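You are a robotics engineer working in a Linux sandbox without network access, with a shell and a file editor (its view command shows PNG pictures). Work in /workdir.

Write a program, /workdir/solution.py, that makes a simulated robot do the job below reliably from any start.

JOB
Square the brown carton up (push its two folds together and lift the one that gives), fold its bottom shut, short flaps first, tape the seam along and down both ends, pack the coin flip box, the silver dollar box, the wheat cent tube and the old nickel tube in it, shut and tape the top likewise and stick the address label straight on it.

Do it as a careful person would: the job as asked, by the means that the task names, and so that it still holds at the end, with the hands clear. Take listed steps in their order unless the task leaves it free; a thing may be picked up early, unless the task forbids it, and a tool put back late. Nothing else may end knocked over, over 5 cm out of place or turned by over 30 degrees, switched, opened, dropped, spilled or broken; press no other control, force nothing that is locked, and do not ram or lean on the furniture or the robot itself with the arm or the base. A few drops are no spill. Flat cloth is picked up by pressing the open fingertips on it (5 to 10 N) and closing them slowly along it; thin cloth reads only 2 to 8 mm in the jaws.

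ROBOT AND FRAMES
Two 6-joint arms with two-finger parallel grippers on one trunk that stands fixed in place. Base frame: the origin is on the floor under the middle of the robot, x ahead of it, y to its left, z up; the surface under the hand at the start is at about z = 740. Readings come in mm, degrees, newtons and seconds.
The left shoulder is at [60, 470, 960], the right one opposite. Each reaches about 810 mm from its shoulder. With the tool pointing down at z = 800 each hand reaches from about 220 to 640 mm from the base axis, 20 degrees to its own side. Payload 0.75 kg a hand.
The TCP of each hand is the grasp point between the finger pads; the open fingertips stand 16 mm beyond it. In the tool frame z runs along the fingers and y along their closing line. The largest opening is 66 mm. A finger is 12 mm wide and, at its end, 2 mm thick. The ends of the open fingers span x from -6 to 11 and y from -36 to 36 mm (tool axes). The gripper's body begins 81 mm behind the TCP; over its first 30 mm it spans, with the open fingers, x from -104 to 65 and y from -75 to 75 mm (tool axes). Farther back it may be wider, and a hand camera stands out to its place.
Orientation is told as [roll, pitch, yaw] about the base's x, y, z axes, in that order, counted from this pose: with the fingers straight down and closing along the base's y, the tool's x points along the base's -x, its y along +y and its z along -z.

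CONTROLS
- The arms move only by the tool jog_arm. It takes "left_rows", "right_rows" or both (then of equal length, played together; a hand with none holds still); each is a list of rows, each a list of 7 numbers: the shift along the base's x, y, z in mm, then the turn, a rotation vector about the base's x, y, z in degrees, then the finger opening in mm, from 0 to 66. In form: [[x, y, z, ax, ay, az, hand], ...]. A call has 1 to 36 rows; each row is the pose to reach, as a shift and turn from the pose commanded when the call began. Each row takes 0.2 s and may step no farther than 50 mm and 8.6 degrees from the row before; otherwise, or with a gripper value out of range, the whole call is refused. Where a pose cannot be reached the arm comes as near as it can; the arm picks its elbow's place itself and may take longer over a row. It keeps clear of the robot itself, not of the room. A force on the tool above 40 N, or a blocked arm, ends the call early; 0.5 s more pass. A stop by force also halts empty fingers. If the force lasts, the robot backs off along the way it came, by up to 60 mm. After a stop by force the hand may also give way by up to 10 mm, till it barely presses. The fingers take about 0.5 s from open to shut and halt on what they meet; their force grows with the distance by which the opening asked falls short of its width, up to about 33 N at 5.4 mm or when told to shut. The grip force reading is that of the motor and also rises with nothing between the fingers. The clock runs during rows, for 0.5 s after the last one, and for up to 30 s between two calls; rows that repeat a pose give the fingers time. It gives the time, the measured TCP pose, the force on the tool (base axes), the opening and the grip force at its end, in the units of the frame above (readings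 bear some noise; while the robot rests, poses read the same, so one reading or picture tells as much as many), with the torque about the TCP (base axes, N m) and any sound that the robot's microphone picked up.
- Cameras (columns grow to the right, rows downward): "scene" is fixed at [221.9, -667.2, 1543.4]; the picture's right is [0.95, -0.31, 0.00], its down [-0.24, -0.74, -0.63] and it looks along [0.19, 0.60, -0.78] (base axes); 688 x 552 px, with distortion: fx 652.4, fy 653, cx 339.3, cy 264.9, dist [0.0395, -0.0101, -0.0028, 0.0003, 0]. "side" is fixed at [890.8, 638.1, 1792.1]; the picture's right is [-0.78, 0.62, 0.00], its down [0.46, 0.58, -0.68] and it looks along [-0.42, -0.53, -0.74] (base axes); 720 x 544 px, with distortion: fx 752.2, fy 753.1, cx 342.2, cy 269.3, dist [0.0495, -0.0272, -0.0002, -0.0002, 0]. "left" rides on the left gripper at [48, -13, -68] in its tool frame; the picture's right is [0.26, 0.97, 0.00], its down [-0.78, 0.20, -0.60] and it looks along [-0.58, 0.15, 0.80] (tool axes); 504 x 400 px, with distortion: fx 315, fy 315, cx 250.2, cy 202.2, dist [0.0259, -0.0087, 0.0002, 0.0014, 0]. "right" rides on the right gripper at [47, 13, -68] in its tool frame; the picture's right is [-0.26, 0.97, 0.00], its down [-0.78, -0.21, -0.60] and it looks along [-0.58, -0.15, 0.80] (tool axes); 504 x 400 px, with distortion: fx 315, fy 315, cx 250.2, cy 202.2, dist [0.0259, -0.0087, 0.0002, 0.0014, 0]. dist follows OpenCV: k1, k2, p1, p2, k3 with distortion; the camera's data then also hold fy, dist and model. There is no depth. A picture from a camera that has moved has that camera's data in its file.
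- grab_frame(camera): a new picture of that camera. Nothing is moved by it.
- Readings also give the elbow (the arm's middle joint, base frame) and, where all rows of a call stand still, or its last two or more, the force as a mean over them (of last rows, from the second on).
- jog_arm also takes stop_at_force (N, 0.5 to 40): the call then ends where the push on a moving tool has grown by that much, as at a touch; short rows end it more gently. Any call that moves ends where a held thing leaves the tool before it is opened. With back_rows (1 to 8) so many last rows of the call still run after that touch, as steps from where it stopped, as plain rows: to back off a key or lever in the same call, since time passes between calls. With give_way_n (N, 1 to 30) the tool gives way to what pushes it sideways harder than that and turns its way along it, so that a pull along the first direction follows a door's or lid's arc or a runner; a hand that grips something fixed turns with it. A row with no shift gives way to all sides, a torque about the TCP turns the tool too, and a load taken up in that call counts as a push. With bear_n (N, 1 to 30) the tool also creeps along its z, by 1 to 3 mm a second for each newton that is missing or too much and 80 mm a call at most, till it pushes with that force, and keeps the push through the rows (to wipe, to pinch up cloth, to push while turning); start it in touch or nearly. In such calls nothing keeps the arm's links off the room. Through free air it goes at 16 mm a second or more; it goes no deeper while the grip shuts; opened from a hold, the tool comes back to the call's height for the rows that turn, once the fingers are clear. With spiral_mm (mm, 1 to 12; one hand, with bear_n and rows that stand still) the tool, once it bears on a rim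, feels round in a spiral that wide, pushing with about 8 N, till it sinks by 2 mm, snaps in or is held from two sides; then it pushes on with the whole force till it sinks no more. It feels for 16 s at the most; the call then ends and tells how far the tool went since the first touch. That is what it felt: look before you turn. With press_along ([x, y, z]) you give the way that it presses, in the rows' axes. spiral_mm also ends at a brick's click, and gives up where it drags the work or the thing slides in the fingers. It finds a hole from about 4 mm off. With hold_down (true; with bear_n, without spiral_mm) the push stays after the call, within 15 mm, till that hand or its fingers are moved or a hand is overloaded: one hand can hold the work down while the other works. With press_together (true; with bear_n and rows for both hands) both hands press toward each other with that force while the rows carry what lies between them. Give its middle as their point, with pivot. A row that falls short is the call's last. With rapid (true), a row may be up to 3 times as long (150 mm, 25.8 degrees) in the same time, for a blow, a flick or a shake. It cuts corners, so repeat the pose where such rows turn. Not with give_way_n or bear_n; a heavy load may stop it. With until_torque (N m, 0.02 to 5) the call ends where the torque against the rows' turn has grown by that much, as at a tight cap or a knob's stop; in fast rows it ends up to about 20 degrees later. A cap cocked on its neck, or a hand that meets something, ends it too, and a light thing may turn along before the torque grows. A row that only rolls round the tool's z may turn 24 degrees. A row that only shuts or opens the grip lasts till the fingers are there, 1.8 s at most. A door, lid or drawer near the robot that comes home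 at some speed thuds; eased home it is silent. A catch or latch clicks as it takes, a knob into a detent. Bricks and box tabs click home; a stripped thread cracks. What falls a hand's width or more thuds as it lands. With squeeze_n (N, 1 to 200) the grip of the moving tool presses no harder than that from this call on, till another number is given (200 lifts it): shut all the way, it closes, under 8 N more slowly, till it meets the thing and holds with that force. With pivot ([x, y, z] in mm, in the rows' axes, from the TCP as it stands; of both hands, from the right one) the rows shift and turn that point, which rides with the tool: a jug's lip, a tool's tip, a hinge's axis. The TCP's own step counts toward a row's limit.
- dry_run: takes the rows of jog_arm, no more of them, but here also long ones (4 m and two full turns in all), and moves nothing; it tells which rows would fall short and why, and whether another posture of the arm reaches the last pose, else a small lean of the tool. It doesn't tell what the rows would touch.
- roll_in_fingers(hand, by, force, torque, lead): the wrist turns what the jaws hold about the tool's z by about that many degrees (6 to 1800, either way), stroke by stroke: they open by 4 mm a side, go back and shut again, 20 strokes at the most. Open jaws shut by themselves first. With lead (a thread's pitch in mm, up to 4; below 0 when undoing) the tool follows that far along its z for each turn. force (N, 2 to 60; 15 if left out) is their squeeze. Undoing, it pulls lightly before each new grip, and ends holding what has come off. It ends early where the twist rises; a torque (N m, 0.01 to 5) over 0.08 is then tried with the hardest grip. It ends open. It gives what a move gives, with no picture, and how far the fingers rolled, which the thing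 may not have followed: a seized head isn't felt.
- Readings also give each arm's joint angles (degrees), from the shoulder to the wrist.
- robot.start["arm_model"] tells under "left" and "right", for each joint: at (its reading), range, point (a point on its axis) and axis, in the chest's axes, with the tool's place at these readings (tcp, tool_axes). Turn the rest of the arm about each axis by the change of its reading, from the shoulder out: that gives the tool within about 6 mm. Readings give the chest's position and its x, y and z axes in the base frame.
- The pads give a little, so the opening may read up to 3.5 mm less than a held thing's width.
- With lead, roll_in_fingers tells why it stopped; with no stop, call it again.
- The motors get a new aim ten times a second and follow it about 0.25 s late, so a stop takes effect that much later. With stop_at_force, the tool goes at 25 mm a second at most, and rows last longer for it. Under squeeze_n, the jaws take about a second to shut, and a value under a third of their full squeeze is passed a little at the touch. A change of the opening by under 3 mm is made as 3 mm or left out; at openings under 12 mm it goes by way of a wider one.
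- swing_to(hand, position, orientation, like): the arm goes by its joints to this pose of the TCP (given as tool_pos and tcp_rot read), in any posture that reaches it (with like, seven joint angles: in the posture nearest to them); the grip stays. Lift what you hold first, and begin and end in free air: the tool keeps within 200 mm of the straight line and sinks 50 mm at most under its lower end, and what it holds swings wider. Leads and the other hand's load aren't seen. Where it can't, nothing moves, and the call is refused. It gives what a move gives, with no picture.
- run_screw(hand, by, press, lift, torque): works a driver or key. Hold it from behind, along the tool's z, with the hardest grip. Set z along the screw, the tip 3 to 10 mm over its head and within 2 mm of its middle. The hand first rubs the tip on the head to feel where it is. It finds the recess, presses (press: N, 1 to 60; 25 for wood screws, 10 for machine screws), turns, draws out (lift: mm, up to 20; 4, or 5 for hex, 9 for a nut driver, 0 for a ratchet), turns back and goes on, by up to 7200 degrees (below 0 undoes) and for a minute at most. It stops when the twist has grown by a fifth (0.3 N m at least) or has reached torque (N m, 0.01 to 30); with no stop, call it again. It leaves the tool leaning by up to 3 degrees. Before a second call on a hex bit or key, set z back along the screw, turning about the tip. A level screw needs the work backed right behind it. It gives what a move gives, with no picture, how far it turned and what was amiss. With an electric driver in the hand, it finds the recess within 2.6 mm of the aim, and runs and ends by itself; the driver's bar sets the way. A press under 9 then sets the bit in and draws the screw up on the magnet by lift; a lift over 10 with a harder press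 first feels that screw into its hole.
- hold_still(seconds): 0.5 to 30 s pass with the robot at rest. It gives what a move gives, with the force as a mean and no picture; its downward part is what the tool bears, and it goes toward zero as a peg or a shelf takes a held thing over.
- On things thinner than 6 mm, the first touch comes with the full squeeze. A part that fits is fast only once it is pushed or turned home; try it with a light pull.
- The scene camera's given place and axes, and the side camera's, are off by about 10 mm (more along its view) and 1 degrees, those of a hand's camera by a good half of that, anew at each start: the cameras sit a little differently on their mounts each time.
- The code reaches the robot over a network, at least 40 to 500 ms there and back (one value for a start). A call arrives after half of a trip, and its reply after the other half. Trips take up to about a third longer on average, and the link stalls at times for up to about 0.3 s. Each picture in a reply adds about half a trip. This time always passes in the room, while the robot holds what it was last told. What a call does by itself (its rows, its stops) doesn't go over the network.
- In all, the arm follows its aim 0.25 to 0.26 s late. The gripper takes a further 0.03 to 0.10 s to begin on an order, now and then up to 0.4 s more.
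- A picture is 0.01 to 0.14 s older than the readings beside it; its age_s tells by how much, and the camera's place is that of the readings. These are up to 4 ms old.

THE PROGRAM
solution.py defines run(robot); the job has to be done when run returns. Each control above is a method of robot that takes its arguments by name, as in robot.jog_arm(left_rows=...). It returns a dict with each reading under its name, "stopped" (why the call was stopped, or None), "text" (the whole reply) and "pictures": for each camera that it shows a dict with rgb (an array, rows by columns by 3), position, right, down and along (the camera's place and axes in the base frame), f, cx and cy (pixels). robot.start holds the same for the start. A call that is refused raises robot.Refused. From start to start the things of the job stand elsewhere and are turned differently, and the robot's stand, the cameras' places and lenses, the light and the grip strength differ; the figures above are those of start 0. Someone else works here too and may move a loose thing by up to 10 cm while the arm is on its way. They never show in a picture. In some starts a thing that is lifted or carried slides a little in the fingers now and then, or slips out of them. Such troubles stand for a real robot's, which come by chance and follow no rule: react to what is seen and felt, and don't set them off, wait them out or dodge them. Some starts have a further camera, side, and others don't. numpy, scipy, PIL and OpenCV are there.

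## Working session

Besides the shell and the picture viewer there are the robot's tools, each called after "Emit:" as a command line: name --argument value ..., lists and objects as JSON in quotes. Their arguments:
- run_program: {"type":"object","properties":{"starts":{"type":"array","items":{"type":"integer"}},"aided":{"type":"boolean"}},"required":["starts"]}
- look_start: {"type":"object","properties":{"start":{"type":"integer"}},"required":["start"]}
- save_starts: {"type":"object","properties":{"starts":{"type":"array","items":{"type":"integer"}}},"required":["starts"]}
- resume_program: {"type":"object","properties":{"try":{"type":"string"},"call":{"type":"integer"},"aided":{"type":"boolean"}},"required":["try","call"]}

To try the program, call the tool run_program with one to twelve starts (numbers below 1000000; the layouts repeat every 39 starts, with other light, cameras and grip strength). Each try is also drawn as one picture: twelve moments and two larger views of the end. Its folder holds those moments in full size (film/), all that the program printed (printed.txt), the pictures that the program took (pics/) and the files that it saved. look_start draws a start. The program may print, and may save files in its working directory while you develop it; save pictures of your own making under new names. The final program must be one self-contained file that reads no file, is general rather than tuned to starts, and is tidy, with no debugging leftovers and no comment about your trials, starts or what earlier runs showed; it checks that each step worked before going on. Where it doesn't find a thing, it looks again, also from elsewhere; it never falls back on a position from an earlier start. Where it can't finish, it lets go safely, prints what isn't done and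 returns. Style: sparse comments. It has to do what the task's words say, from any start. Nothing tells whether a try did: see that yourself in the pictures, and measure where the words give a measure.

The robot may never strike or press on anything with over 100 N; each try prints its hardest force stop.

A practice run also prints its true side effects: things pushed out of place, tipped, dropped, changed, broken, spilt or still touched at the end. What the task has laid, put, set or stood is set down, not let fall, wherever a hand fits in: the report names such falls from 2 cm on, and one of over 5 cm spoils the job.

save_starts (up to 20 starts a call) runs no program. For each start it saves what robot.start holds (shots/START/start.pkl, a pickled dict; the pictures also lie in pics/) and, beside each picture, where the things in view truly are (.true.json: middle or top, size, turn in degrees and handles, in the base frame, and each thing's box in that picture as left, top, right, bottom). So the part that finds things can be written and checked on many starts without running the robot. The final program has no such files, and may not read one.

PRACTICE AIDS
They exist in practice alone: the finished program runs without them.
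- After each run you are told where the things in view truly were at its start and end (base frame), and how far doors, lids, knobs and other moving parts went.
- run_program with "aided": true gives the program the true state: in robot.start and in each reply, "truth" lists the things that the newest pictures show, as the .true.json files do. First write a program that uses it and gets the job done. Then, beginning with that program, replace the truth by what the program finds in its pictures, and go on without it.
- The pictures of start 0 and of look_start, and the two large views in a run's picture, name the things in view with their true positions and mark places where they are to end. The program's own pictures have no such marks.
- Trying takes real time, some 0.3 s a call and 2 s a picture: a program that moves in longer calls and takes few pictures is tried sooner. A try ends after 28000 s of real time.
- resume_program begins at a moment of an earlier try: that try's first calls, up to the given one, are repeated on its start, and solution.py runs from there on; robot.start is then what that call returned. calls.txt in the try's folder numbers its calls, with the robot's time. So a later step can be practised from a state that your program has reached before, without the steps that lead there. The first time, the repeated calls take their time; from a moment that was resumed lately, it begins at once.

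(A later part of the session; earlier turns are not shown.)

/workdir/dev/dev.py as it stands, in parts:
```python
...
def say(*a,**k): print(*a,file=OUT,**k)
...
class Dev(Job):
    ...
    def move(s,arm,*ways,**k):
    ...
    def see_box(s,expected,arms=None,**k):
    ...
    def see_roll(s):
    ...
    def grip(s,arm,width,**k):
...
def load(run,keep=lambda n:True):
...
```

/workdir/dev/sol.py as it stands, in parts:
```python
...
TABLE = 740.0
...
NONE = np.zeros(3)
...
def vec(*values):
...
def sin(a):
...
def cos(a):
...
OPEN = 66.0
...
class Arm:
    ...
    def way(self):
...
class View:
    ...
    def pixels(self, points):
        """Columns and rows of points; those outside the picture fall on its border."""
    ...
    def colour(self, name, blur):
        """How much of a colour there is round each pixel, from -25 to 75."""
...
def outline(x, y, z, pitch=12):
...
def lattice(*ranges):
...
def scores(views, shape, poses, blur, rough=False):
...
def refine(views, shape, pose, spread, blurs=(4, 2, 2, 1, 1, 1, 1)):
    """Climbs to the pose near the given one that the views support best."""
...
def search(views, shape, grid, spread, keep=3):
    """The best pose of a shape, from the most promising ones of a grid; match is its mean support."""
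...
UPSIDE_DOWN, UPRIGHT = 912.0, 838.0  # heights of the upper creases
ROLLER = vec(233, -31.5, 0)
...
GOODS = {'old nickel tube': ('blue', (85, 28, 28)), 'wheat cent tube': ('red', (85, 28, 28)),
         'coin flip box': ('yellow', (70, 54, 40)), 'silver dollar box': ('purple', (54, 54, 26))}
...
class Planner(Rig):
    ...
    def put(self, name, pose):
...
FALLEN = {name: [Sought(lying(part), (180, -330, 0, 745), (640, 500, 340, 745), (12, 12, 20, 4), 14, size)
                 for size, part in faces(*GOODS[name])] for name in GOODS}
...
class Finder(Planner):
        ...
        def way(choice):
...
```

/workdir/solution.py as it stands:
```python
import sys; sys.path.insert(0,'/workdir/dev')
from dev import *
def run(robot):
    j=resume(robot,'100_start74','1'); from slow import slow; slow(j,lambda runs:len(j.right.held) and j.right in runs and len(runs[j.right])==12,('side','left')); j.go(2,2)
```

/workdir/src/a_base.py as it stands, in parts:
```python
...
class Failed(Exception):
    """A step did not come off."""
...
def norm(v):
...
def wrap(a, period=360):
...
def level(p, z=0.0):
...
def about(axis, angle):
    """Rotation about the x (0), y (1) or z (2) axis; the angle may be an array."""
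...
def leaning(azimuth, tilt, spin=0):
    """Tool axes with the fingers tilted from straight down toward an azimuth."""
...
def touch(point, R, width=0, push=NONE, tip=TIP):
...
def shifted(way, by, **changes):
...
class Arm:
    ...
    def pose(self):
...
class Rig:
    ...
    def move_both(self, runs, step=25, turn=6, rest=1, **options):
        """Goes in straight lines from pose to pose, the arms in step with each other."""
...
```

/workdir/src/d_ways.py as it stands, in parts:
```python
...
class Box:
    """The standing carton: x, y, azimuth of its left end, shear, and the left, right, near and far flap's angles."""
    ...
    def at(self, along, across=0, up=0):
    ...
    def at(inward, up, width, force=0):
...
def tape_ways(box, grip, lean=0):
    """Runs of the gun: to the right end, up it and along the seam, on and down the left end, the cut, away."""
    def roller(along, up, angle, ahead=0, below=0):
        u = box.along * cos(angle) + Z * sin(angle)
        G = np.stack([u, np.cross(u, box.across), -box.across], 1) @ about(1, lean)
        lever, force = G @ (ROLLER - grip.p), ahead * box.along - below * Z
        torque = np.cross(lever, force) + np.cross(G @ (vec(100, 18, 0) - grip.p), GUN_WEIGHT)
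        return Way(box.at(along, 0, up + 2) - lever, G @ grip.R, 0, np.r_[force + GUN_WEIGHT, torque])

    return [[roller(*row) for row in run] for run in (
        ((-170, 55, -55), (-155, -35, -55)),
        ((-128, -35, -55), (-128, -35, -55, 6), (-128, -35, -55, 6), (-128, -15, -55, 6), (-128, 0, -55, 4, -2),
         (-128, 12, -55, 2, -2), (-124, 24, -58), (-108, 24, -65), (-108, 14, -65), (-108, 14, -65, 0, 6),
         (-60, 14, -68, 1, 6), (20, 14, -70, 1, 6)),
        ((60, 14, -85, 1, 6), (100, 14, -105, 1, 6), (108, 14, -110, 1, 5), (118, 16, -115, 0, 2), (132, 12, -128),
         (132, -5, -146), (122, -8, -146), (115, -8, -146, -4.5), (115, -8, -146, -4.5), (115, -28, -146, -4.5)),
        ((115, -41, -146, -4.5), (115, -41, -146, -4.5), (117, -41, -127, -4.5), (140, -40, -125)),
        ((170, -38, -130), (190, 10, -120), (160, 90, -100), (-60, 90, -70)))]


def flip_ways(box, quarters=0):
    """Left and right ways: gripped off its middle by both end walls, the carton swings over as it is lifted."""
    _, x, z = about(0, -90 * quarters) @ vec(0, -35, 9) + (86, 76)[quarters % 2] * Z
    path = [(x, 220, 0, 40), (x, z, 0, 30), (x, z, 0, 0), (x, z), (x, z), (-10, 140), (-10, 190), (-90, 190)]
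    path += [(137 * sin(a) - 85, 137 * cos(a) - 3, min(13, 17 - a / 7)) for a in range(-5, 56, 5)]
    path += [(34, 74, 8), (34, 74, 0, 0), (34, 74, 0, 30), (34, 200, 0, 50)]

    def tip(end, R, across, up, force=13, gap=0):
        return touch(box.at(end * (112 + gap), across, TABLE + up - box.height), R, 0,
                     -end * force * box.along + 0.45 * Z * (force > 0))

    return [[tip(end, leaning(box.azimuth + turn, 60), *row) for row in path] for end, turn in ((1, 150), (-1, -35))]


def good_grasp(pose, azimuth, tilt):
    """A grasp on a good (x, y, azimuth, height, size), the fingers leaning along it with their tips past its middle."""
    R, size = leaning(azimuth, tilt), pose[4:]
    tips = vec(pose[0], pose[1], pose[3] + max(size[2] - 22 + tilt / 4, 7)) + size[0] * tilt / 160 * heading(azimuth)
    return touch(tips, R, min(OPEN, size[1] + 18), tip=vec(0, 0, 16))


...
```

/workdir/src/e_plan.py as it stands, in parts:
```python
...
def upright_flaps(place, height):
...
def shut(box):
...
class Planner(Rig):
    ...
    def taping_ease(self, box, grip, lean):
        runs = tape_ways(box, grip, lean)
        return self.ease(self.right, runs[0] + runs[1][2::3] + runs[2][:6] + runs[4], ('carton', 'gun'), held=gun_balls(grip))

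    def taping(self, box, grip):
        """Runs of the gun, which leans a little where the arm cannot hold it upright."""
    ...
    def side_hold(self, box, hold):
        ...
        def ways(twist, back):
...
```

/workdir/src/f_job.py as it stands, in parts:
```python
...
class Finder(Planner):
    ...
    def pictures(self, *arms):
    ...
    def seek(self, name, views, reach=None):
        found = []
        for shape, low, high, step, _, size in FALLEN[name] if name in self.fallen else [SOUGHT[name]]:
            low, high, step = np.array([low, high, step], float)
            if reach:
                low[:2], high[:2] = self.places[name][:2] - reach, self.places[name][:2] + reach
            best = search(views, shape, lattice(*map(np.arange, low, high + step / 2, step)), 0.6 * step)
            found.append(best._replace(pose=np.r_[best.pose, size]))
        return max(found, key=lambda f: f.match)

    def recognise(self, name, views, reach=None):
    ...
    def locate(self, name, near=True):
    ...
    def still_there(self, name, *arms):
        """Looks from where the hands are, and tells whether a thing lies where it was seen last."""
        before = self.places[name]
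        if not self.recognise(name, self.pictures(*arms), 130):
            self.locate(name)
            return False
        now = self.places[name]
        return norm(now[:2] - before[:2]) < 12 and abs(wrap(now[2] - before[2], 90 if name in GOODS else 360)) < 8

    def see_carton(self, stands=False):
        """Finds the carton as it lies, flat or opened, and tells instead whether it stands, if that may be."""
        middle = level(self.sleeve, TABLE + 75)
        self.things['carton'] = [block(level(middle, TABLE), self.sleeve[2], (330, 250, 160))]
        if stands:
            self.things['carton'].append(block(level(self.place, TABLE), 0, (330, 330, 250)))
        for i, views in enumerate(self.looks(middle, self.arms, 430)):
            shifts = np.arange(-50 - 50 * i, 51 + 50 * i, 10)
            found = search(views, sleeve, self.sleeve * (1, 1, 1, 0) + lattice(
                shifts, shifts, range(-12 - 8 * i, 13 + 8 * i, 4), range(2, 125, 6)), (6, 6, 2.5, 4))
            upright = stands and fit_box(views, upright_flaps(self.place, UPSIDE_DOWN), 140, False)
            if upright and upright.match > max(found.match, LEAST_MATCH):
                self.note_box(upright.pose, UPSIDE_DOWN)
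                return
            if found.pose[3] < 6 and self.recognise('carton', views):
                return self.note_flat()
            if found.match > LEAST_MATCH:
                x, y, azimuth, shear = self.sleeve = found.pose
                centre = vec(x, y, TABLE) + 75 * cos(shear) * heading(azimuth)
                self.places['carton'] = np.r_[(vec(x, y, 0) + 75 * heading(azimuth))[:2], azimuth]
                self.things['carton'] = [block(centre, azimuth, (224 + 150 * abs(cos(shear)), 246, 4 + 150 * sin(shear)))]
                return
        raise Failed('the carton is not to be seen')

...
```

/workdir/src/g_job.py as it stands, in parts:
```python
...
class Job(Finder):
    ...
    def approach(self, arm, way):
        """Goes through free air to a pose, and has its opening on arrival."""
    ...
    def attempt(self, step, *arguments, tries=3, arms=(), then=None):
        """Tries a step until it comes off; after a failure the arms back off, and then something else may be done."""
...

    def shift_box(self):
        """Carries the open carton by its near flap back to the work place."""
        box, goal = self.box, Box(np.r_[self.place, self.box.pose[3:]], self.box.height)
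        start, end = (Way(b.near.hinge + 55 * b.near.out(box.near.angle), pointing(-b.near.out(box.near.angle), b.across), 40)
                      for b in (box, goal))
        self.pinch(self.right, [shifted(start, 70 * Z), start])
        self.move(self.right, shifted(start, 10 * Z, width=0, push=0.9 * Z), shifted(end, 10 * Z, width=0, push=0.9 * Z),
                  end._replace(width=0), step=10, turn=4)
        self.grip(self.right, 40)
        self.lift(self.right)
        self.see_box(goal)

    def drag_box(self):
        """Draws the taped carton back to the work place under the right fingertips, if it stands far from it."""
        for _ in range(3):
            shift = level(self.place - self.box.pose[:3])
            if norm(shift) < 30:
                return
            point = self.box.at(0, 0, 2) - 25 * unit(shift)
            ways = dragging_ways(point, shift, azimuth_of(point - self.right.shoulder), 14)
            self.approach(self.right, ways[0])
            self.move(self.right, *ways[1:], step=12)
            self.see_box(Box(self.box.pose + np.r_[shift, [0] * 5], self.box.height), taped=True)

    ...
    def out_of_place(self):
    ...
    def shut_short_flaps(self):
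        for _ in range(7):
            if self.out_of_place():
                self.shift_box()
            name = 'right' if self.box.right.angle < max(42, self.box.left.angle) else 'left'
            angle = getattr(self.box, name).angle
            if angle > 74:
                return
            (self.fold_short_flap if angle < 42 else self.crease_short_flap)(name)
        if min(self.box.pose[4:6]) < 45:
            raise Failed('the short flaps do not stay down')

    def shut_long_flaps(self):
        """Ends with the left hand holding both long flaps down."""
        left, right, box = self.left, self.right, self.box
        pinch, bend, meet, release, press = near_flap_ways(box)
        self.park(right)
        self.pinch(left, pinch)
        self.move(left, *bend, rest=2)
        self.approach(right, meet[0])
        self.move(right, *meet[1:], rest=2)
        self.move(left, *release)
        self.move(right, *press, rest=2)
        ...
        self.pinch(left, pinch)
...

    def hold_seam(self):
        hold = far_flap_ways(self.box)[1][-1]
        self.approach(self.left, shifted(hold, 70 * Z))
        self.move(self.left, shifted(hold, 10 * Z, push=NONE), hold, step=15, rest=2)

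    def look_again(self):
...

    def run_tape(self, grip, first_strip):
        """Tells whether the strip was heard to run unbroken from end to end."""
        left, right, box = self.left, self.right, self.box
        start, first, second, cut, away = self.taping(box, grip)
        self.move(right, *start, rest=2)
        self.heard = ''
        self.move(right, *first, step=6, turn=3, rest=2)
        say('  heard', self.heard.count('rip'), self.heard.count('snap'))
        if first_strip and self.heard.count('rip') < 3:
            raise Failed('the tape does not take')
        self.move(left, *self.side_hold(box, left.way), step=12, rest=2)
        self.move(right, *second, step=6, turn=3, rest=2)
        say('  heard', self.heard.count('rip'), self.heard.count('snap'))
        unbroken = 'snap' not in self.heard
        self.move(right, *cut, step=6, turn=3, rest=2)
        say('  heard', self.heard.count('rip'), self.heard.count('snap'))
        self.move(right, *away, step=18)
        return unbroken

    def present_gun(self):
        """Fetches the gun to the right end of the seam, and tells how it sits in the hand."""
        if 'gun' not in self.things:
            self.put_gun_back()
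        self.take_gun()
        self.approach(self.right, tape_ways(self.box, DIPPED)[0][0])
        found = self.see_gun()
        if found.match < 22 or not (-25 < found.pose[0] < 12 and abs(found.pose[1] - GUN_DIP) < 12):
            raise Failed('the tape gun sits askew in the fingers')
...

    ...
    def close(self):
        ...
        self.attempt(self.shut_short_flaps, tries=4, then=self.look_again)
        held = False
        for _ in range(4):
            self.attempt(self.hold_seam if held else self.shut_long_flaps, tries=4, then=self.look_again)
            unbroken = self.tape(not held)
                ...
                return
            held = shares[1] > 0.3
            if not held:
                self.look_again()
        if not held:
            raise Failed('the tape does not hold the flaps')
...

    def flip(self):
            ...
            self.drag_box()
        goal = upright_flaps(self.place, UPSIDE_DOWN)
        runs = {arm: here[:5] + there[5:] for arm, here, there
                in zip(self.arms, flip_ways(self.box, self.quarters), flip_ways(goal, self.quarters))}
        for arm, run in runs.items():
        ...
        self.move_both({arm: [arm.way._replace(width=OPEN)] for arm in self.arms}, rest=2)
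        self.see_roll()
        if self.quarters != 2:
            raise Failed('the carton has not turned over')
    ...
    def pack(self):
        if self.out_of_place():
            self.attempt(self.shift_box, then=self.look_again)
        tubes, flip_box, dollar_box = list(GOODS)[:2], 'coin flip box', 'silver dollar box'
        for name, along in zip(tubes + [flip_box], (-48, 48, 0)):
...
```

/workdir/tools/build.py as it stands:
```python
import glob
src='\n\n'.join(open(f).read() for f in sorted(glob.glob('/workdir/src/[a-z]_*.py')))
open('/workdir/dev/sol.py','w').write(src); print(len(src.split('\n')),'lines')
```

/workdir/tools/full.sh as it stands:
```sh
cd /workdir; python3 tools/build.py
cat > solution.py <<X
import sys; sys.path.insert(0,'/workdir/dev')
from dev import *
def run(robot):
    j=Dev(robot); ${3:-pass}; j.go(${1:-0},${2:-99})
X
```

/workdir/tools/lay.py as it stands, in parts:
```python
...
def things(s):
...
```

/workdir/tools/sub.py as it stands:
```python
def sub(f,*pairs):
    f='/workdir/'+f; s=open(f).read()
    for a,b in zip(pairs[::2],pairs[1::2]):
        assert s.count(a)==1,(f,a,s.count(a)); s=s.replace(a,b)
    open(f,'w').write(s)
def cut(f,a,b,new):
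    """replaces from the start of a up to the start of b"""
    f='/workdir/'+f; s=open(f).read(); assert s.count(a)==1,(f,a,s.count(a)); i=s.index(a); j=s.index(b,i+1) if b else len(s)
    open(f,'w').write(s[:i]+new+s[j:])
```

View /workdir/v/a.jpg

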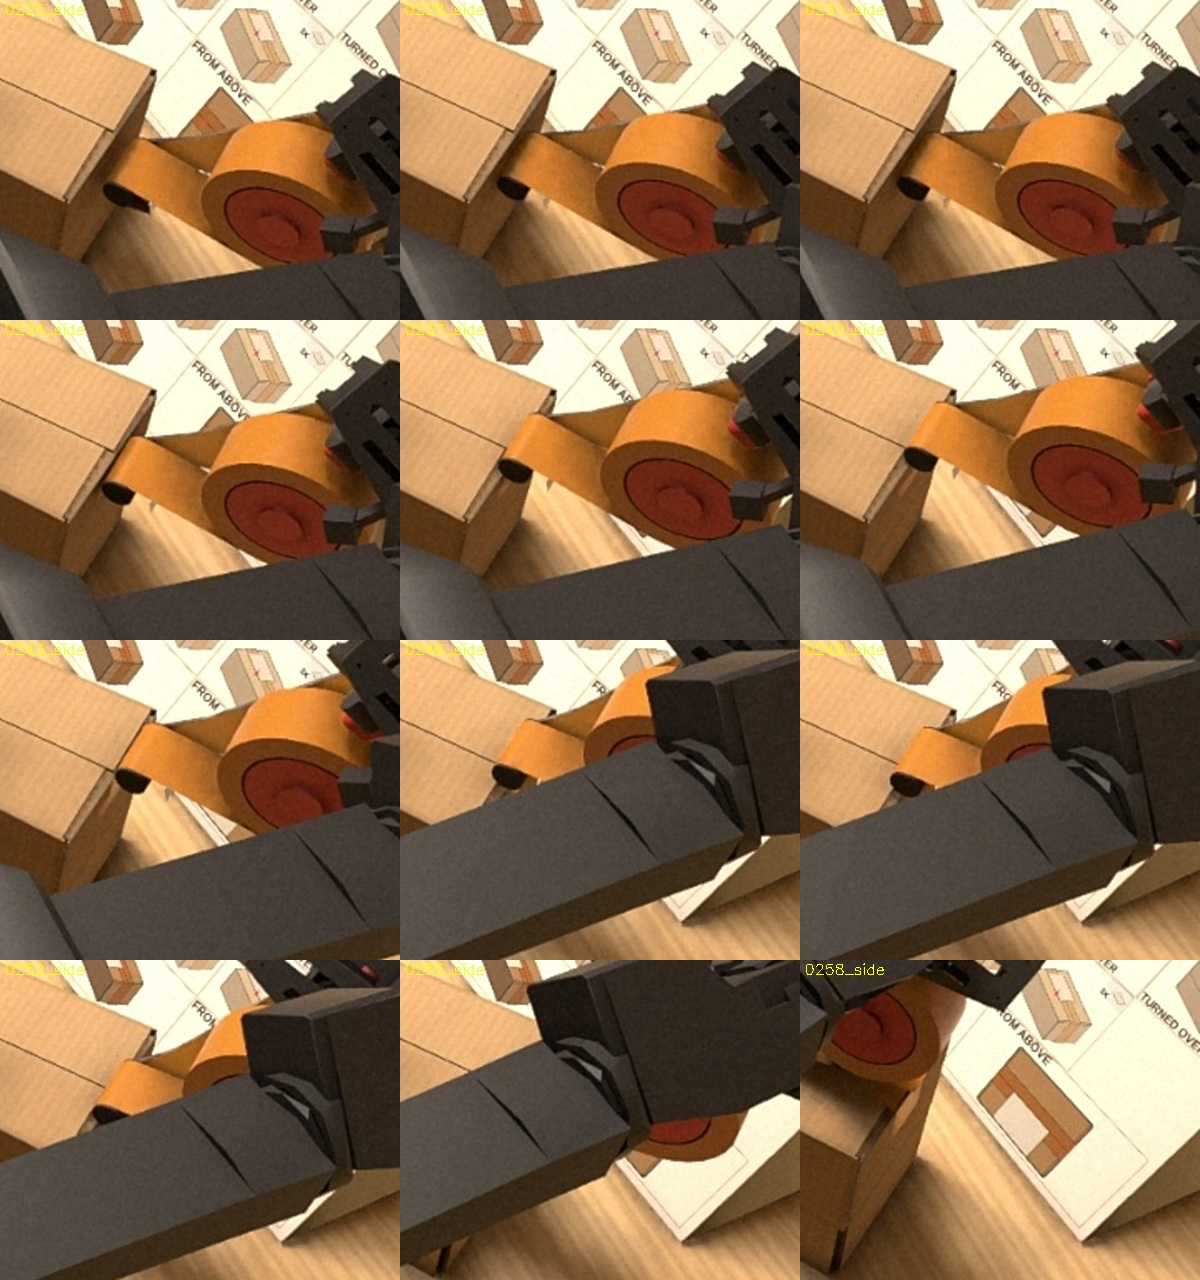

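```bash
cd /workdir; python3 - <<'E'
import sys; sys.path.insert(0,'tools')
from sub import *
cut('src/d_ways.py','''    """Runs of the gun: to the right end''','''    def roller''','''    """Runs of the gun: to the right end, on it, up on the seam, along it, on and down the left end, the cut, away."""
''')
cut('src/d_ways.py',"        ((-128, -35, -55), (-128","        ((115, -41, -146, -4.5), (115, -41","""        ((-126, -35, -55), (-123, -35, -55, 6)),
        ((-123, -35, -55, 6), (-123, -35, -55, 6), (-123, -15, -55, 6), (-123, 0, -55, 4, -2), (-123, 12, -55, 2, -2),
         (-119, 24, -58), (-101, 24, -65), (-101, 12, -65), (-101, 11, -65, 0, 6)),
        ((-101, 11, -65, 0, 6), (-60, 11, -68, 1, 6), (20, 11, -70, 1, 6)),
        ((60, 11, -85, 1, 6), (100, 11, -105, 1, 6), (108, 12, -110, 1, 5), (118, 16, -115, 0, 2), (132, 12, -128),
         (132, -5, -146), (122, -8, -146), (115, -8, -146, -4.5), (115, -8, -146, -4.5), (115, -28, -146, -4.5)),
""")
cut('src/d_ways.py',"def flip_ways","def good_grasp",'''def clasping_ways(box, path):
    """Left and right ways with the fingertips at the end walls: across, above the table, force and gap for each."""
    def tip(end, R, across, up, force=13, gap=0):
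        return touch(box.at(end * (112 + gap), across, TABLE + up - box.height), R, 0,
                     -end * force * box.along + 0.45 * Z * (force > 0))

    x, z = path[0][:2]
    a, b = path[-1][:2]
    path = [(x, z + 125, 0, 40), (x, z, 0, 30), (x, z, 0, 0), path[0], *path, (a, b, 0, 0), (a, b, 0, 30), (a, b + 125, 0, 50)]
    return [[tip(end, leaning(box.azimuth + turn, 60), *row) for row in path] for end, turn in ((1, 150), (-1, -35))]


def sliding_ways(box):
    return clasping_ways(box, [(0, box.height - TABLE - 35, 9)] * 3)


def flip_ways(box, quarters=0):
    """Clasped off its middle, the carton swings over as it is lifted, and is rolled on about the edge that it lands on."""
    _, x, z = about(0, -90 * quarters) @ vec(0, -35, 9) + (86, 76)[quarters % 2] * Z
    landing = [(137 * sin(a) - 85, 137 * cos(a) - 3, min(13, 17 - a / 7)) for a in range(-5, 56, 5)]
    return clasping_ways(box, [(x, z), (-10, 140), (-10, 190), (-90, 190), *landing, (34, 74, 8)])


''')
sub('src/e_plan.py',"runs[0] + runs[1][2::3] + runs[2][:6] + runs[4]","runs[0] + runs[2][::3] + runs[3][2:] + runs[4][:6] + runs[6]")
cut('src/g_job.py',"    def shift_box","    def drag_box",'''    def carry_box(self, ways, *arguments):
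        """Clasps the carton where it stands, and ends those ways at the work place."""
        goal = upright_flaps(self.place, self.box.height)
        runs = {arm: here[:5] + there[5:] for arm, here, there in zip(self.arms, ways(self.box, *arguments), ways(goal, *arguments))}
        for arm, run in runs.items():
            self.approach(arm, run[0])
        self.move_both({arm: run[1:2] for arm, run in runs.items()})
        self.move_both({arm: run[2:] for arm, run in runs.items()}, step=9)
        self.move_both({arm: [arm.way._replace(width=OPEN)] for arm in self.arms}, rest=2)

    def shift_box(self):
        """Slides the carton back to the work place, if it stands too far from it."""
        if self.out_of_place():
            self.carry_box(sliding_ways)
            self.see_box(Box(np.r_[self.place, self.box.pose[3:]], self.box.height))

''')
sub('src/g_job.py',"""            if self.out_of_place():
                self.shift_box()
            name =""","""            self.shift_box()
            name =""",
"""        if self.out_of_place():
            self.attempt(self.shift_box, then=self.look_again)
""","""        self.attempt(self.shift_box, then=self.look_again)
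""",
'''        """Ends with the left hand holding both long flaps down."""
        left, right, box''','''        """Ends with the left hand holding both long flaps down."""
        self.shift_box()
        left, right, box''',
"""    def hold_seam(self):
""","""    def hold_seam(self):
        self.shift_box()
""")
cut('src/g_job.py',"        goal = upright_flaps(self.place, UPSIDE_DOWN)\n        runs = {arm: here[:5] + there[5:] for arm, here, there\n","        self.see_roll()\n        if self.quarters != 2","        self.carry_box(flip_ways, self.quarters)\n")
cut('src/g_job.py',"    def run_tape","    def present_gun",'''    def run_tape(self, grip, first_strip):
        """Tells whether the strip was heard to run unbroken from end to end."""
        def roll(ways, feeling=NONE):
            """Later ways are shifted by as much as the roller, at the end of these, is off along the way that it feels."""
            self.move(right, *[shifted(way, shift) for way in ways], step=6, turn=3, rest=3)
            (p, R), roller = right.pose, (ROLLER - grip.p) @ grip.R
            say('  heard', self.heard.count('rip'), self.heard.count('snap'), (p + R @ roller - right.way.p - right.way.R @ roller) @ about(2, box.azimuth), end=' ')
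            shift[:] += np.clip((p + R @ roller - right.way.p - right.way.R @ roller) @ feeling, -10, 10) * feeling

        left, right, box, shift = self.left, self.right, self.box, np.zeros(3)
        start, press, climb, first, second, cut, away = self.taping(box, grip)
        self.move(right, *start, rest=2)
        self.heard = ''
        roll(press, box.along)
        roll(climb, Z)
        roll(first)
        if first_strip and self.heard.count('rip') < 3:
            raise Failed('the tape does not take')
        self.move(left, *self.side_hold(box, left.way), step=12, rest=2)
        shift[:2] = 0
        roll(second)
        unbroken = 'snap' not in self.heard
        roll(cut)
        self.move(right, *away, step=18)
        return unbroken

''')
sub('src/g_job.py',"""            held = shares[1] > 0.3
            if not held:
                self.look_again()
""","""            self.see_box(shut(self.box))
            held = min(self.box.pose[6:]) > 72
""","""        held = False
        for _ in range(4):
""","""        held = False
        for _ in range(5):
""")
E
grep -n "len(ways)<12" dev/dev.py; sed -i '/def move(s,arm,\*ways,\*\*k):/,+2d' dev/dev.py; python3 tools/build.py; grep -n "wheat" runs/100_start119/out.txt | cut -c1-200; sed -n '/SAVED 4/,$p' runs/100_start52/out.txt | cut -c1-170
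```

```text
42:        if k.get('turn')==3 and len(arm.held) and ways[-1].push[:2].any() and len(ways)<12: say('  at left wall err',(arm.pose[0]-arm.way.p)@about(2,s.box.azimuth),s.n)
2372 lines
8:#48 wheat cent tube [386.7  -1.4   2.9 744.1  85.   28.   28. ] m19 err [-4.3  0.6 -0.1 -3.9] 
43:#258 wheat cent tube [340.5 -19.   71.3 744.   85.   28.   28. ] m18 err [-53.5 -23.   61.3  -4. ] 
44:  TROUBLE pack_good the wheat cent tube has been moved
46:#275 wheat cent tube [390.7   5.    9.5 745.9  85.   28.   28. ] m22 err [-3.3  1.  -0.5 -2.1] 
47:  TROUBLE pack_good the wheat cent tube has been moved
49:#294 wheat cent tube [341.4 -16.8  71.6 741.6  85.   28.   28. ] m16 err [-52.6 -20.8  61.6  -6.4] 
50:  TROUBLE pack_good the wheat cent tube has been moved
52:#311 wheat cent tube [391.1   8.2  15.3 748.4  85.   28.   28. ] m20 err [-2.9  4.2  5.3  0.4] 
53:  TROUBLE pack_good the wheat cent tube has been moved
55:#329 wheat cent tube [390.8   5.7   9.2 746.8  85.   28.   28. ] m22 err [-3.2  1.7 -0.8 -1.2] 
56:  grip l 27.3 32.8N #343 wheat cent tube [357.2  44.   60.  746.3  85.   28.   28. ] m33 err [-4.8  3.   0.  -1.7] 
58:  shows wheat cent tube [np.int64(68)]
SAVED 4 call 345 t 890.9 == 4 pack done, real 279
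#357 box [ 420.7 -162.5  125.    88.3   -1.3   60.9    0.2   -6.1] m24 true l-0(-1,-3,0) r62(2,-5,0) n-1(2,-2,0) f-1(-2,-5,0)
#368 box [ 419.8 -162.9  125.5   87.4   59.6   59.9    0.6   -6.5] m27 true l62(-1,-2,0) r62(3,-5,0) n-1(1,-2,0) f-1(0,-5,0)
#378 box [ 419.4 -161.   125.2   87.3   81.4   60.    -0.9   -4. ] m26 true l83(-2,-1,0) r62(3,-3,0) n-1(0,-1,0) f-1(-0,-4,0)
#388 box [ 420.4 -163.9  125.1   86.8   80.9   81.8    0.    -5.2] m29 true l83(-2,-1,0) r83(2,-5,0) n-1(1,-1,0) f-1(0,-4,0)
#407 Fl31 #408 Fl31 #409 Fl31 #411 Fl29 #414 box [ 424.4 -164.9  126.8   89.8   90.    86.5   88.2   87.9] m25 true l92(-3,-3,0) r93(1,-5,0) n90(0,-2,0) f90(-3,-6,0)
#415 Fl29 #419 gun [ 367.3 -560.2    5.5] m38 err [-0.7 -0.2  0.5] 
#420 Fl29   grip r 22.1 10.2N   grip r 21.8 32.1N #424 Fl29   gun in hand [-7.4 44.7] 37.122448
   true gun tilt (89, 0)
  heard 4 0
#433 Fl30   at left wall err [0.4 1.3 1.2] 435
  heard 9 0
  heard 11 2
#445 gun [ 368.7 -559.3    5.8] m36 err [-1.3 -0.3  0.8] 
#452 box [ 433.2 -166.9  125.1   88.7   90.    90.    90.    90. ] m39 true l90(1,-2,0) r90(5,-3,0) n90(3,-0,0) f90(4,-4,0)
  tape [2. 5. 3. 2.]
  tape [87. 87. 86. 86. 85. 87. 86. 86. 86. 87. 88. 87. 86. 86. 86. 86. 86. 84. 85. 85. 89.]
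  tape [51. 52. 50. 50.]
#463 gun [ 369.2 -559.7    6.5] m36 err [-0.8 -0.7  1.5] 
  grip r 22.5 10.6N   grip r 21.8 33.0N   gun in hand [-8.3 46.8] 37.051643
   true gun tilt (93, 0)
  heard 6 0
#476 Fl30 #477 Fl30   at left wall err [-2.4 -0.9  1.6] 479
  heard 11 0
  heard 11 1
#489 gun [ 364.6 -559.5    4.4] m36 err [-4.4  0.5 -0.6] 
#496 box [ 443.2 -172.3  122.5   88.6   90.    90.    90.    90. ] m39 true l90(2,-1,0) r90(5,-3,0) n90(4,-0,0) f90(3,-4,0)
  tape [27. 22. 26. 26.]
  tape [87. 86. 85. 88. 85. 87. 88. 87. 86. 87. 87. 87. 87. 87. 87. 86. 86. 85. 85. 86. 86.]
  tape [54. 52. 52. 49.]
SAVED 5 call 498 t 1321.5 == 5 close done, real 526
#504 feeder [517.  118.3  -7.2] m46 err [-0.  -1.7 -0.2] 
  label on feeder [np.float64(-12.5), np.float64(-25.0), np.float64(0.0)]
  check box [ 444.4 -173.5  122.8   89.7   90.    90.    90.    90. ] 35.592453
#540 box [ 443.1 -171.8  122.6   88.4   90.    90.    90.    90. ] m25 true l90(2,-1,0) r90(5,-3,0) n90(3,-1,0) f90(4,-4,0)
  label -2.0138344343589774 -22.22662034972075 -0.35931327677386093 61.042553
SAVED 6 call 540 t 1412.2 == 6 label done, real 87
SAVED 7 call 542 t 1422.7 == 7 park done, real 5
doubts [] times {'swing_to': [3.0, 3.0, 3.0, 0.0], 'jog_arm': [372.0, 1371.0, 1420.0, 894.0], 'grab_frame': [167.0, 185.0, 0.0, 0.0]}
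```

```bash
cd /workdir; sed -n 38,46p runs/100_start119/out.txt | cut -c1-170; cat > /tmp/t119.py <<'E'
import sys; sys.path.insert(0,'/workdir/dev')
import os; os.chdir('/tmp')
from dev import *
j,V=load('/workdir/runs/100_start119',lambda n:250<n<335)
ims=[]
for c in j.cases:
    if c[0]!='thing' or c[1]!='wheat cent tube' or c[2][0] not in range(250,280): continue
    views=[v for v in V if v.n in c[2]]; f,tr=c[3],c[4]
    print([v.name for v in views],f)
    for v in views:
        im=v.rgb.copy(); 
        m=v.colour('red',1)>25; im[m]=(255,0,255)
        for pose,col in((f.pose,(0,255,0)),(np.r_[tr,85,28,28],(0,255,255))):
            r,cc=v.pixels(level(pose,pose[3])+outline((-42,42),(-14,14),28,3)[:,0]@about(2,pose[2]).T); im[r,cc]=col
        ims.append(cv2.resize(im,(600,480)))
    for s in FALLEN['wheat cent tube'][:1]:
        for p in (f.pose[:4],tr): print(p,[scores([v],s.shape,p[None],1).round() for v in views], refine(views,s.shape,p,vec(5,5,5,2)))
while len(ims)%3: ims.append(0*ims[0])
cv2.imwrite('/workdir/v/a.jpg',np.vstack([np.hstack(ims[i:i+3]) for i in range(0,len(ims),3)])[...,::-1])
E
python3 /tmp/t119.py
```

```text
#232 roll 2 [ 436.6 -195.7  126.9   89.    -0.8   -1.4   -0.7   -3.3] m23 true l-0(1,-6,0) r0(4,-3,0) n0(4,-3,0) f0(2,-7,0)
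SAVED 3 call 232 t 594.3 == 3 turn_over done, real 47
#238 old nickel tube [383.7  59.9   3.1 745.8  85.   28.   28. ] m39 err [-4.3  1.9  0.1 -2.2] 
  grip r 27.6 33.2N   check box [ 436.3 -196.6  127.1   89.    -1.4   -1.2    3.5   -3.3] 25.415585
  shows old nickel tube [np.int64(95)]
#258 wheat cent tube [340.5 -19.   71.3 744.   85.   28.   28. ] m18 err [-53.5 -23.   61.3  -4. ] 
  TROUBLE pack_good the wheat cent tube has been moved
#270 box [ 436.1 -195.6  126.3   88.    -0.6   -0.9    1.8   -5.4] m21 true l-0(1,-5,0) r0(5,-5,0) n0(4,-3,0) f-1(2,-7,0)
#275 wheat cent tube [390.7   5.    9.5 745.9  85.   28.   28. ] m22 err [-3.3  1.  -0.5 -2.1] 
['right', 'scene', 'side'] Found(pose=array([340.5, -19. ,  71.3, 744. ,  85. ,  28. ,  28. ]), score=np.float32(1727.0), match=np.float32(18.178947))
[340.5 -19.   71.3 744. ] [array([288.], dtype=float32), array([1439.], dtype=float32), array([0.], dtype=float32)] (array([340.6, -19.1,  71.4, 744. ]), np.float32(1715.0))
[394.   4. 190. 748.] [array([-863.], dtype=float32), array([-118.], dtype=float32), array([161.], dtype=float32)] (array([391.4,   6.6, 189.7, 746.2]), np.float32(3075.0))
['left', 'scene', 'side'] Found(pose=array([390.7,   5. ,   9.5, 745.9,  85. ,  28. ,  28. ]), score=np.float32(4011.0), match=np.float32(22.160221))
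[390.7   5.    9.5 745.9] [array([1494.], dtype=float32), array([279.], dtype=float32), array([2238.], dtype=float32)] (array([390.3,   5.3,  10.3, 746.6]), np.float32(4096.0))
[394.   4. 190. 748.] [array([-36.], dtype=float32), array([-122.], dtype=float32), array([1362.], dtype=float32)] (array([390.6,   5.4, 189.8, 746.5]), np.float32(4010.0))
```

View /workdir/v/a.jpg

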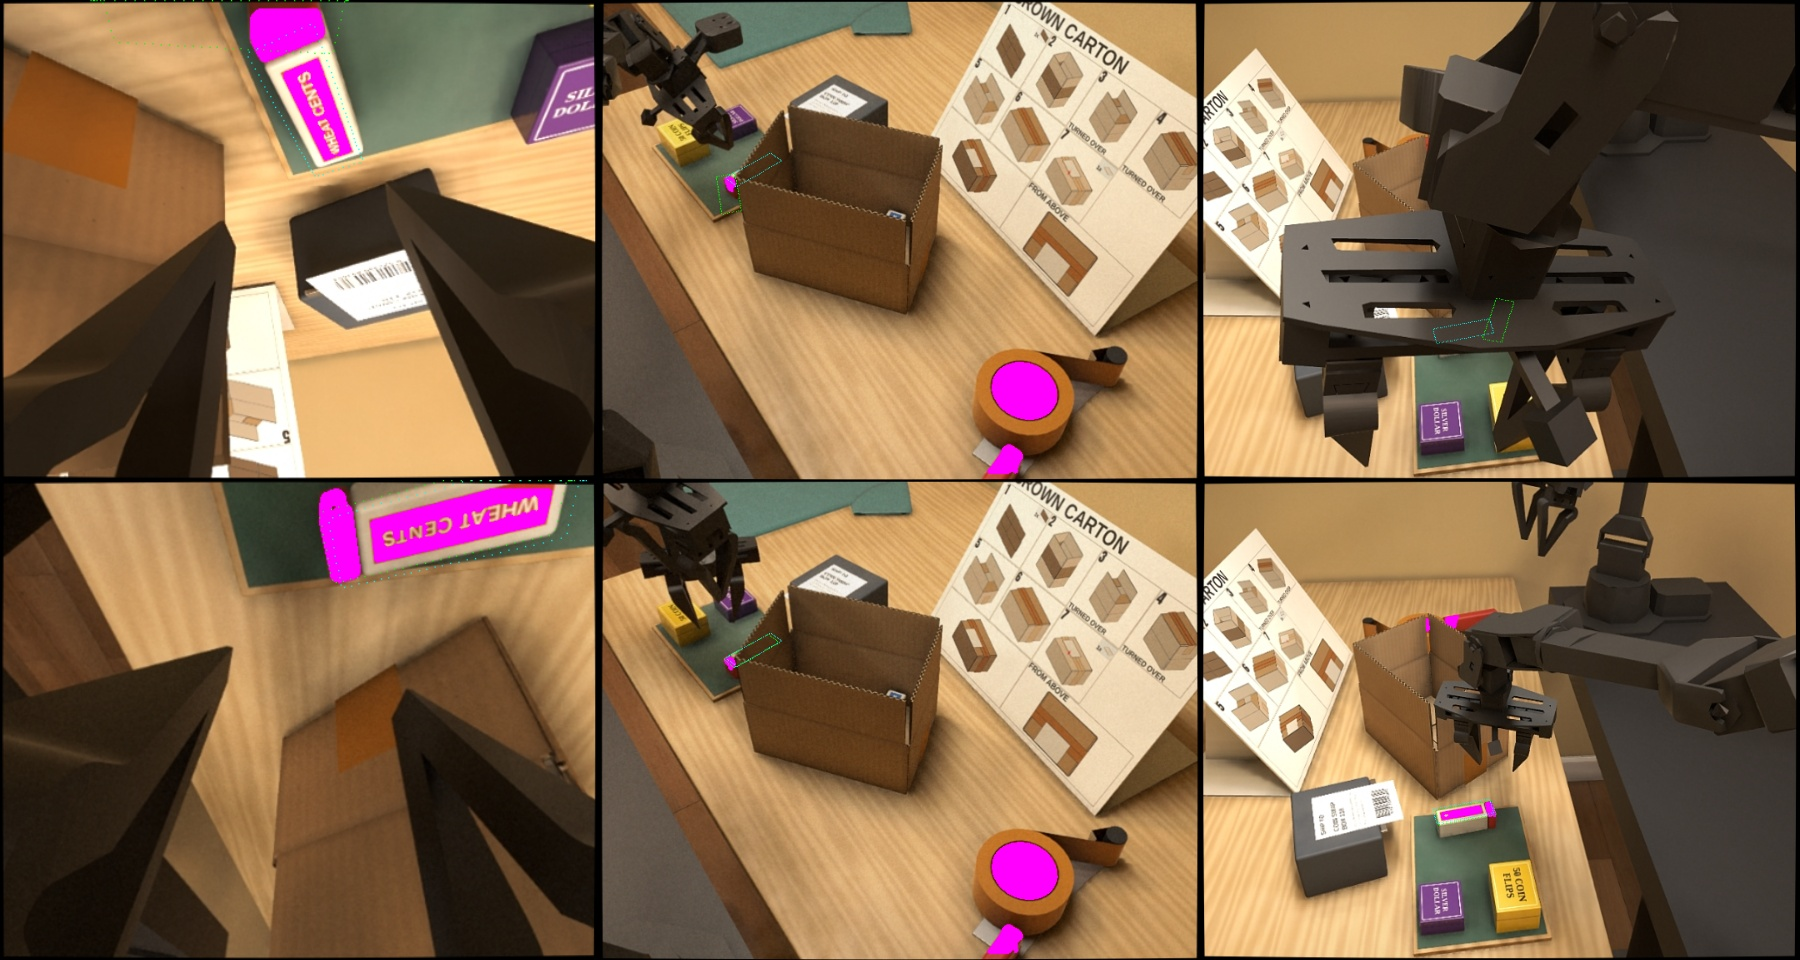

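```bash
cd /workdir; python3 - <<'E'
import sys; sys.path.insert(0,'tools')
from sub import *
sub('src/f_job.py',"""            if reach:
                low[:2], high[:2] = self.places[name][:2] - reach, self.places[name][:2] + reach
            best = search(views, shape, lattice(*map(np.arange, low, high + step / 2, step)), 0.6 * step)
""","""            grids = [(low, high, step)]
            if reach:
                last = self.places[name][:len(step)]
                low[:2], high[:2] = last[:2] - reach, last[:2] + reach
                grids.append((last - step, last + step, step / 3))
            best = max((search(views, shape, lattice(*map(np.arange, low, high + step / 2, step)), 0.6 * step)
                        for low, high, step in grids), key=lambda f: f.score)
""")
cut('src/f_job.py',"        if not self.recognise(name, self.pictures(*arms), 130):","    def see_carton","""        if self.recognise(name, self.pictures(*arms), 130):
            off = self.places[name][:3] - before[:3]
            if norm(off[:2]) < 12 and abs(wrap(off[2], 90 if name in GOODS else 360)) < 8:
                return True
            self.things['last seen'] = self.things[name]
        self.put(name, before)
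        self.locate(name)
        return False

""")
sub('src/f_job.py',"            self.things['last seen'] = self.things[name]\n","")
E
python3 tools/build.py; cat tools/fake.py | head -70
```

```text
2378 lines
"""runs the job's logic without the simulator: the arms go where they are told, and things are where they should be"""
import sys,inspect,traceback; sys.path.insert(0,'/workdir/dev')
import os; os.chdir('/tmp')
from dev import *
import sol
L=pickle.load(open('/workdir/dev/layouts.pkl','rb'))
class F(Job):
    def __init__(s,n,seed=0):
        super().__init__(Fake(n)); s.n=n; s.rows={}; s.pics=0; s.calls=0; s.rng=np.random.default_rng(seed+n); s.log=[]; s.tight={}
    def where(s):
        return [f.function for f in inspect.stack(0) if f.filename.endswith('sol.py')]
    def call(s,control,**k):
        s.calls+=1; w=s.where()
        key='look' if 'view_from' in w else 'park' if 'park' in w else 'travel' if 'travel' in w else 'work'
        s.rows[key]=s.rows.get(key,0)+len(k.get('left_rows') or k.get('right_rows') or ())*.2+.7
        if 'rows' in ''.join(k): s.heard+='rip '*4
        return dict(stopped=None,text='')
    def check(s,reply,arms): pass
    def play(s,steps,rest=0,**k):
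        w=s.where()
        for a,run in steps.items():
            q=np.array([r[0] for r in run])
            ig=('table',) if 'travel' in w else ('table','carton','board')+('gun','feeder')*('open_sheet' not in w)+tuple(GOODS)*('take_good' in w or 'set_down' in w)
            if 'carton' in s.things or 1:
                r=s.room(a,q,a.width,ig,alone=True).min(); o=s.apart(a,q).min() if len(steps)==1 else 99
                name=next((f for f in w if f not in('play','move','move_both','travel','approach','grip','lift','settle')),'park')
                if r<-3:
                    name+='>'+min((k for k in s.things if k not in ig),key=lambda k:s.room(a,q,a.width,[x for x in s.things if x!=k],alone=True).min())[:7]
                pass
                if r<-3: s.tight[name+'.'+a.name[0]+'T'*('travel' in w)]=min(round(r),s.tight.get(name+'.'+a.name[0]+'T'*('travel' in w),0))
                if o<0: s.tight[name+'.arms']=min(round(o),s.tight.get(name+'.arms',0))
        super().play(steps,rest,**k)
        for a in steps: a.read=a.goal-a.offset; a.opening=a.width
    def swing(s,a,q): super().swing(a,q); a.read=a.goal
    def grip(s,a,width,**k):
        super().grip(a,width,**k); f=inspect.stack(0)[1]
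        if width==0: a.opening={'pinch':2.4,'take_gun':22}.get(f.function) or f.frame.f_locals['pose'][5]-1
        return a.opening
    def picture(s,name): s.pics+=1
    def survey(s):
        for k,v in L[s.n].items():
            if k=='carton': v=np.r_[(level(v)+75*heading(v[2]))[:2],v[2]]
            s.put('table edge' if k=='edge' else k,np.r_[v,GOODS[k][1]] if k in GOODS else v)
        for a in s.arms: a.read=a.goal=PARKED[a.name]; a.rest_here()
    def recognise(s,name,views,reach=None):
        if name=='carton' and 'locate' in s.where(): s.put(name,s.squaring_place(s.places[name],s.place)[0])
        s.put(name,s.places[name]); return True
    def squaring(s,pose,leans=None): r=super().squaring(pose,leans); s.lean=(np.array(r[0])-(pose[2],0,0)).round(),round(float(r[1]),2); return r
    def see_gun(s): s.pics+=2; return Found(vec(-6,50),1,40)
    def see_roll(s):
        next(s.looks(level(s.box.rim,TABLE+100),s.arms,420)); s.quarters=2; s.note_box(np.r_[s.place+s.rng.normal(size=3)*(5,5,3),90,0,0,0,0],UPRIGHT)
    def seen_inside(s,name):
        assert s.view_from(s.right,s.box.at(0,0,-90),dip=80); return True
    def label_on_feeder(s): s.pics+=3; return False
    def see_label(s): s.see_box(s.box,taped=True); return vec(0,-24,0)
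    def tape_shares(s):
        s.see_box(shut(s.box),taped=True); b=s.box; p=b.at(-112,0,-12); a=s.right
        if not s.view_from(a,p,np.clip(wrap(b.azimuth-azimuth_of(p-a.shoulder)),-70,70),270,40): s.log.append('NOVIEW')
        P,R=a.way[:2]; s.log.append('cos%.2f'%(unit(P+R@vec(47,13,-68)-p)@-b.along))
        return 1,1,1
def fit_box(views,e,reach,taped):
    w=J.where(); pose=e.pose.copy()
    if 'stand_up' in w or 'flip' in w: pose[:3]+=J.rng.normal(size=3)*(5,5,3)
    return Found(pose,1,25)
sol.fit_box=fit_box
sol.search=lambda views,shape,grid,*a,**k: Found(np.r_[J.sleeve[:3],88],1,25)
for n in map(int,sys.argv[1:]) if sys.argv[1:] else range(39):
    J=F(n); sol.say=lambda *a,**k: J.log.append(' '.join(map(str,a))+' @'+'/'.join(f'{f.name}:{f.lineno}' for f in traceback.extract_tb(sys.exc_info()[2])[1:3] or traceback.extract_tb(sys.exc_info()[2]))) if 'TROUBLE' in a[0] else 0; t=time.time(); end='ok'
    try:
        for w,step in J.steps(): step()
```

```bash
cd /workdir; (time python3 tools/fake.py 17 35 > /tmp/f1.txt 2>&1) 2>&1 | grep real & python3 tools/fake.py 22 38 2>&1 | cut -c1-400; wait; cut -c1-400 /tmp/f1.txt; sh tools/full.sh
```

```text
22 ok 918 [ 443. -156.  127.] 0 (array([  0.,  18., -42.]), 0.62) {'view_from>carton.lT': -26} cos0.60 cos0.62
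38 ok 934 [ 413. -141.  127.] 0 (array([  0.,  18., -42.]), 0.5) {'view_from>carton.lT': -18} cos0.59 cos0.57
real	1m8.072s
17 ok 924 [ 368. -186.  117.] 0 (array([30., 30., 75.]), 0.62) {'view_from>carton.lT': -17} cos0.66 cos0.65
35 ok 929 [ 413. -126.  132.] 0 (array([  0.,  18., -42.]), 0.84) {'view_from>carton.lT': -22} cos0.55 cos0.58
2378 lines
```

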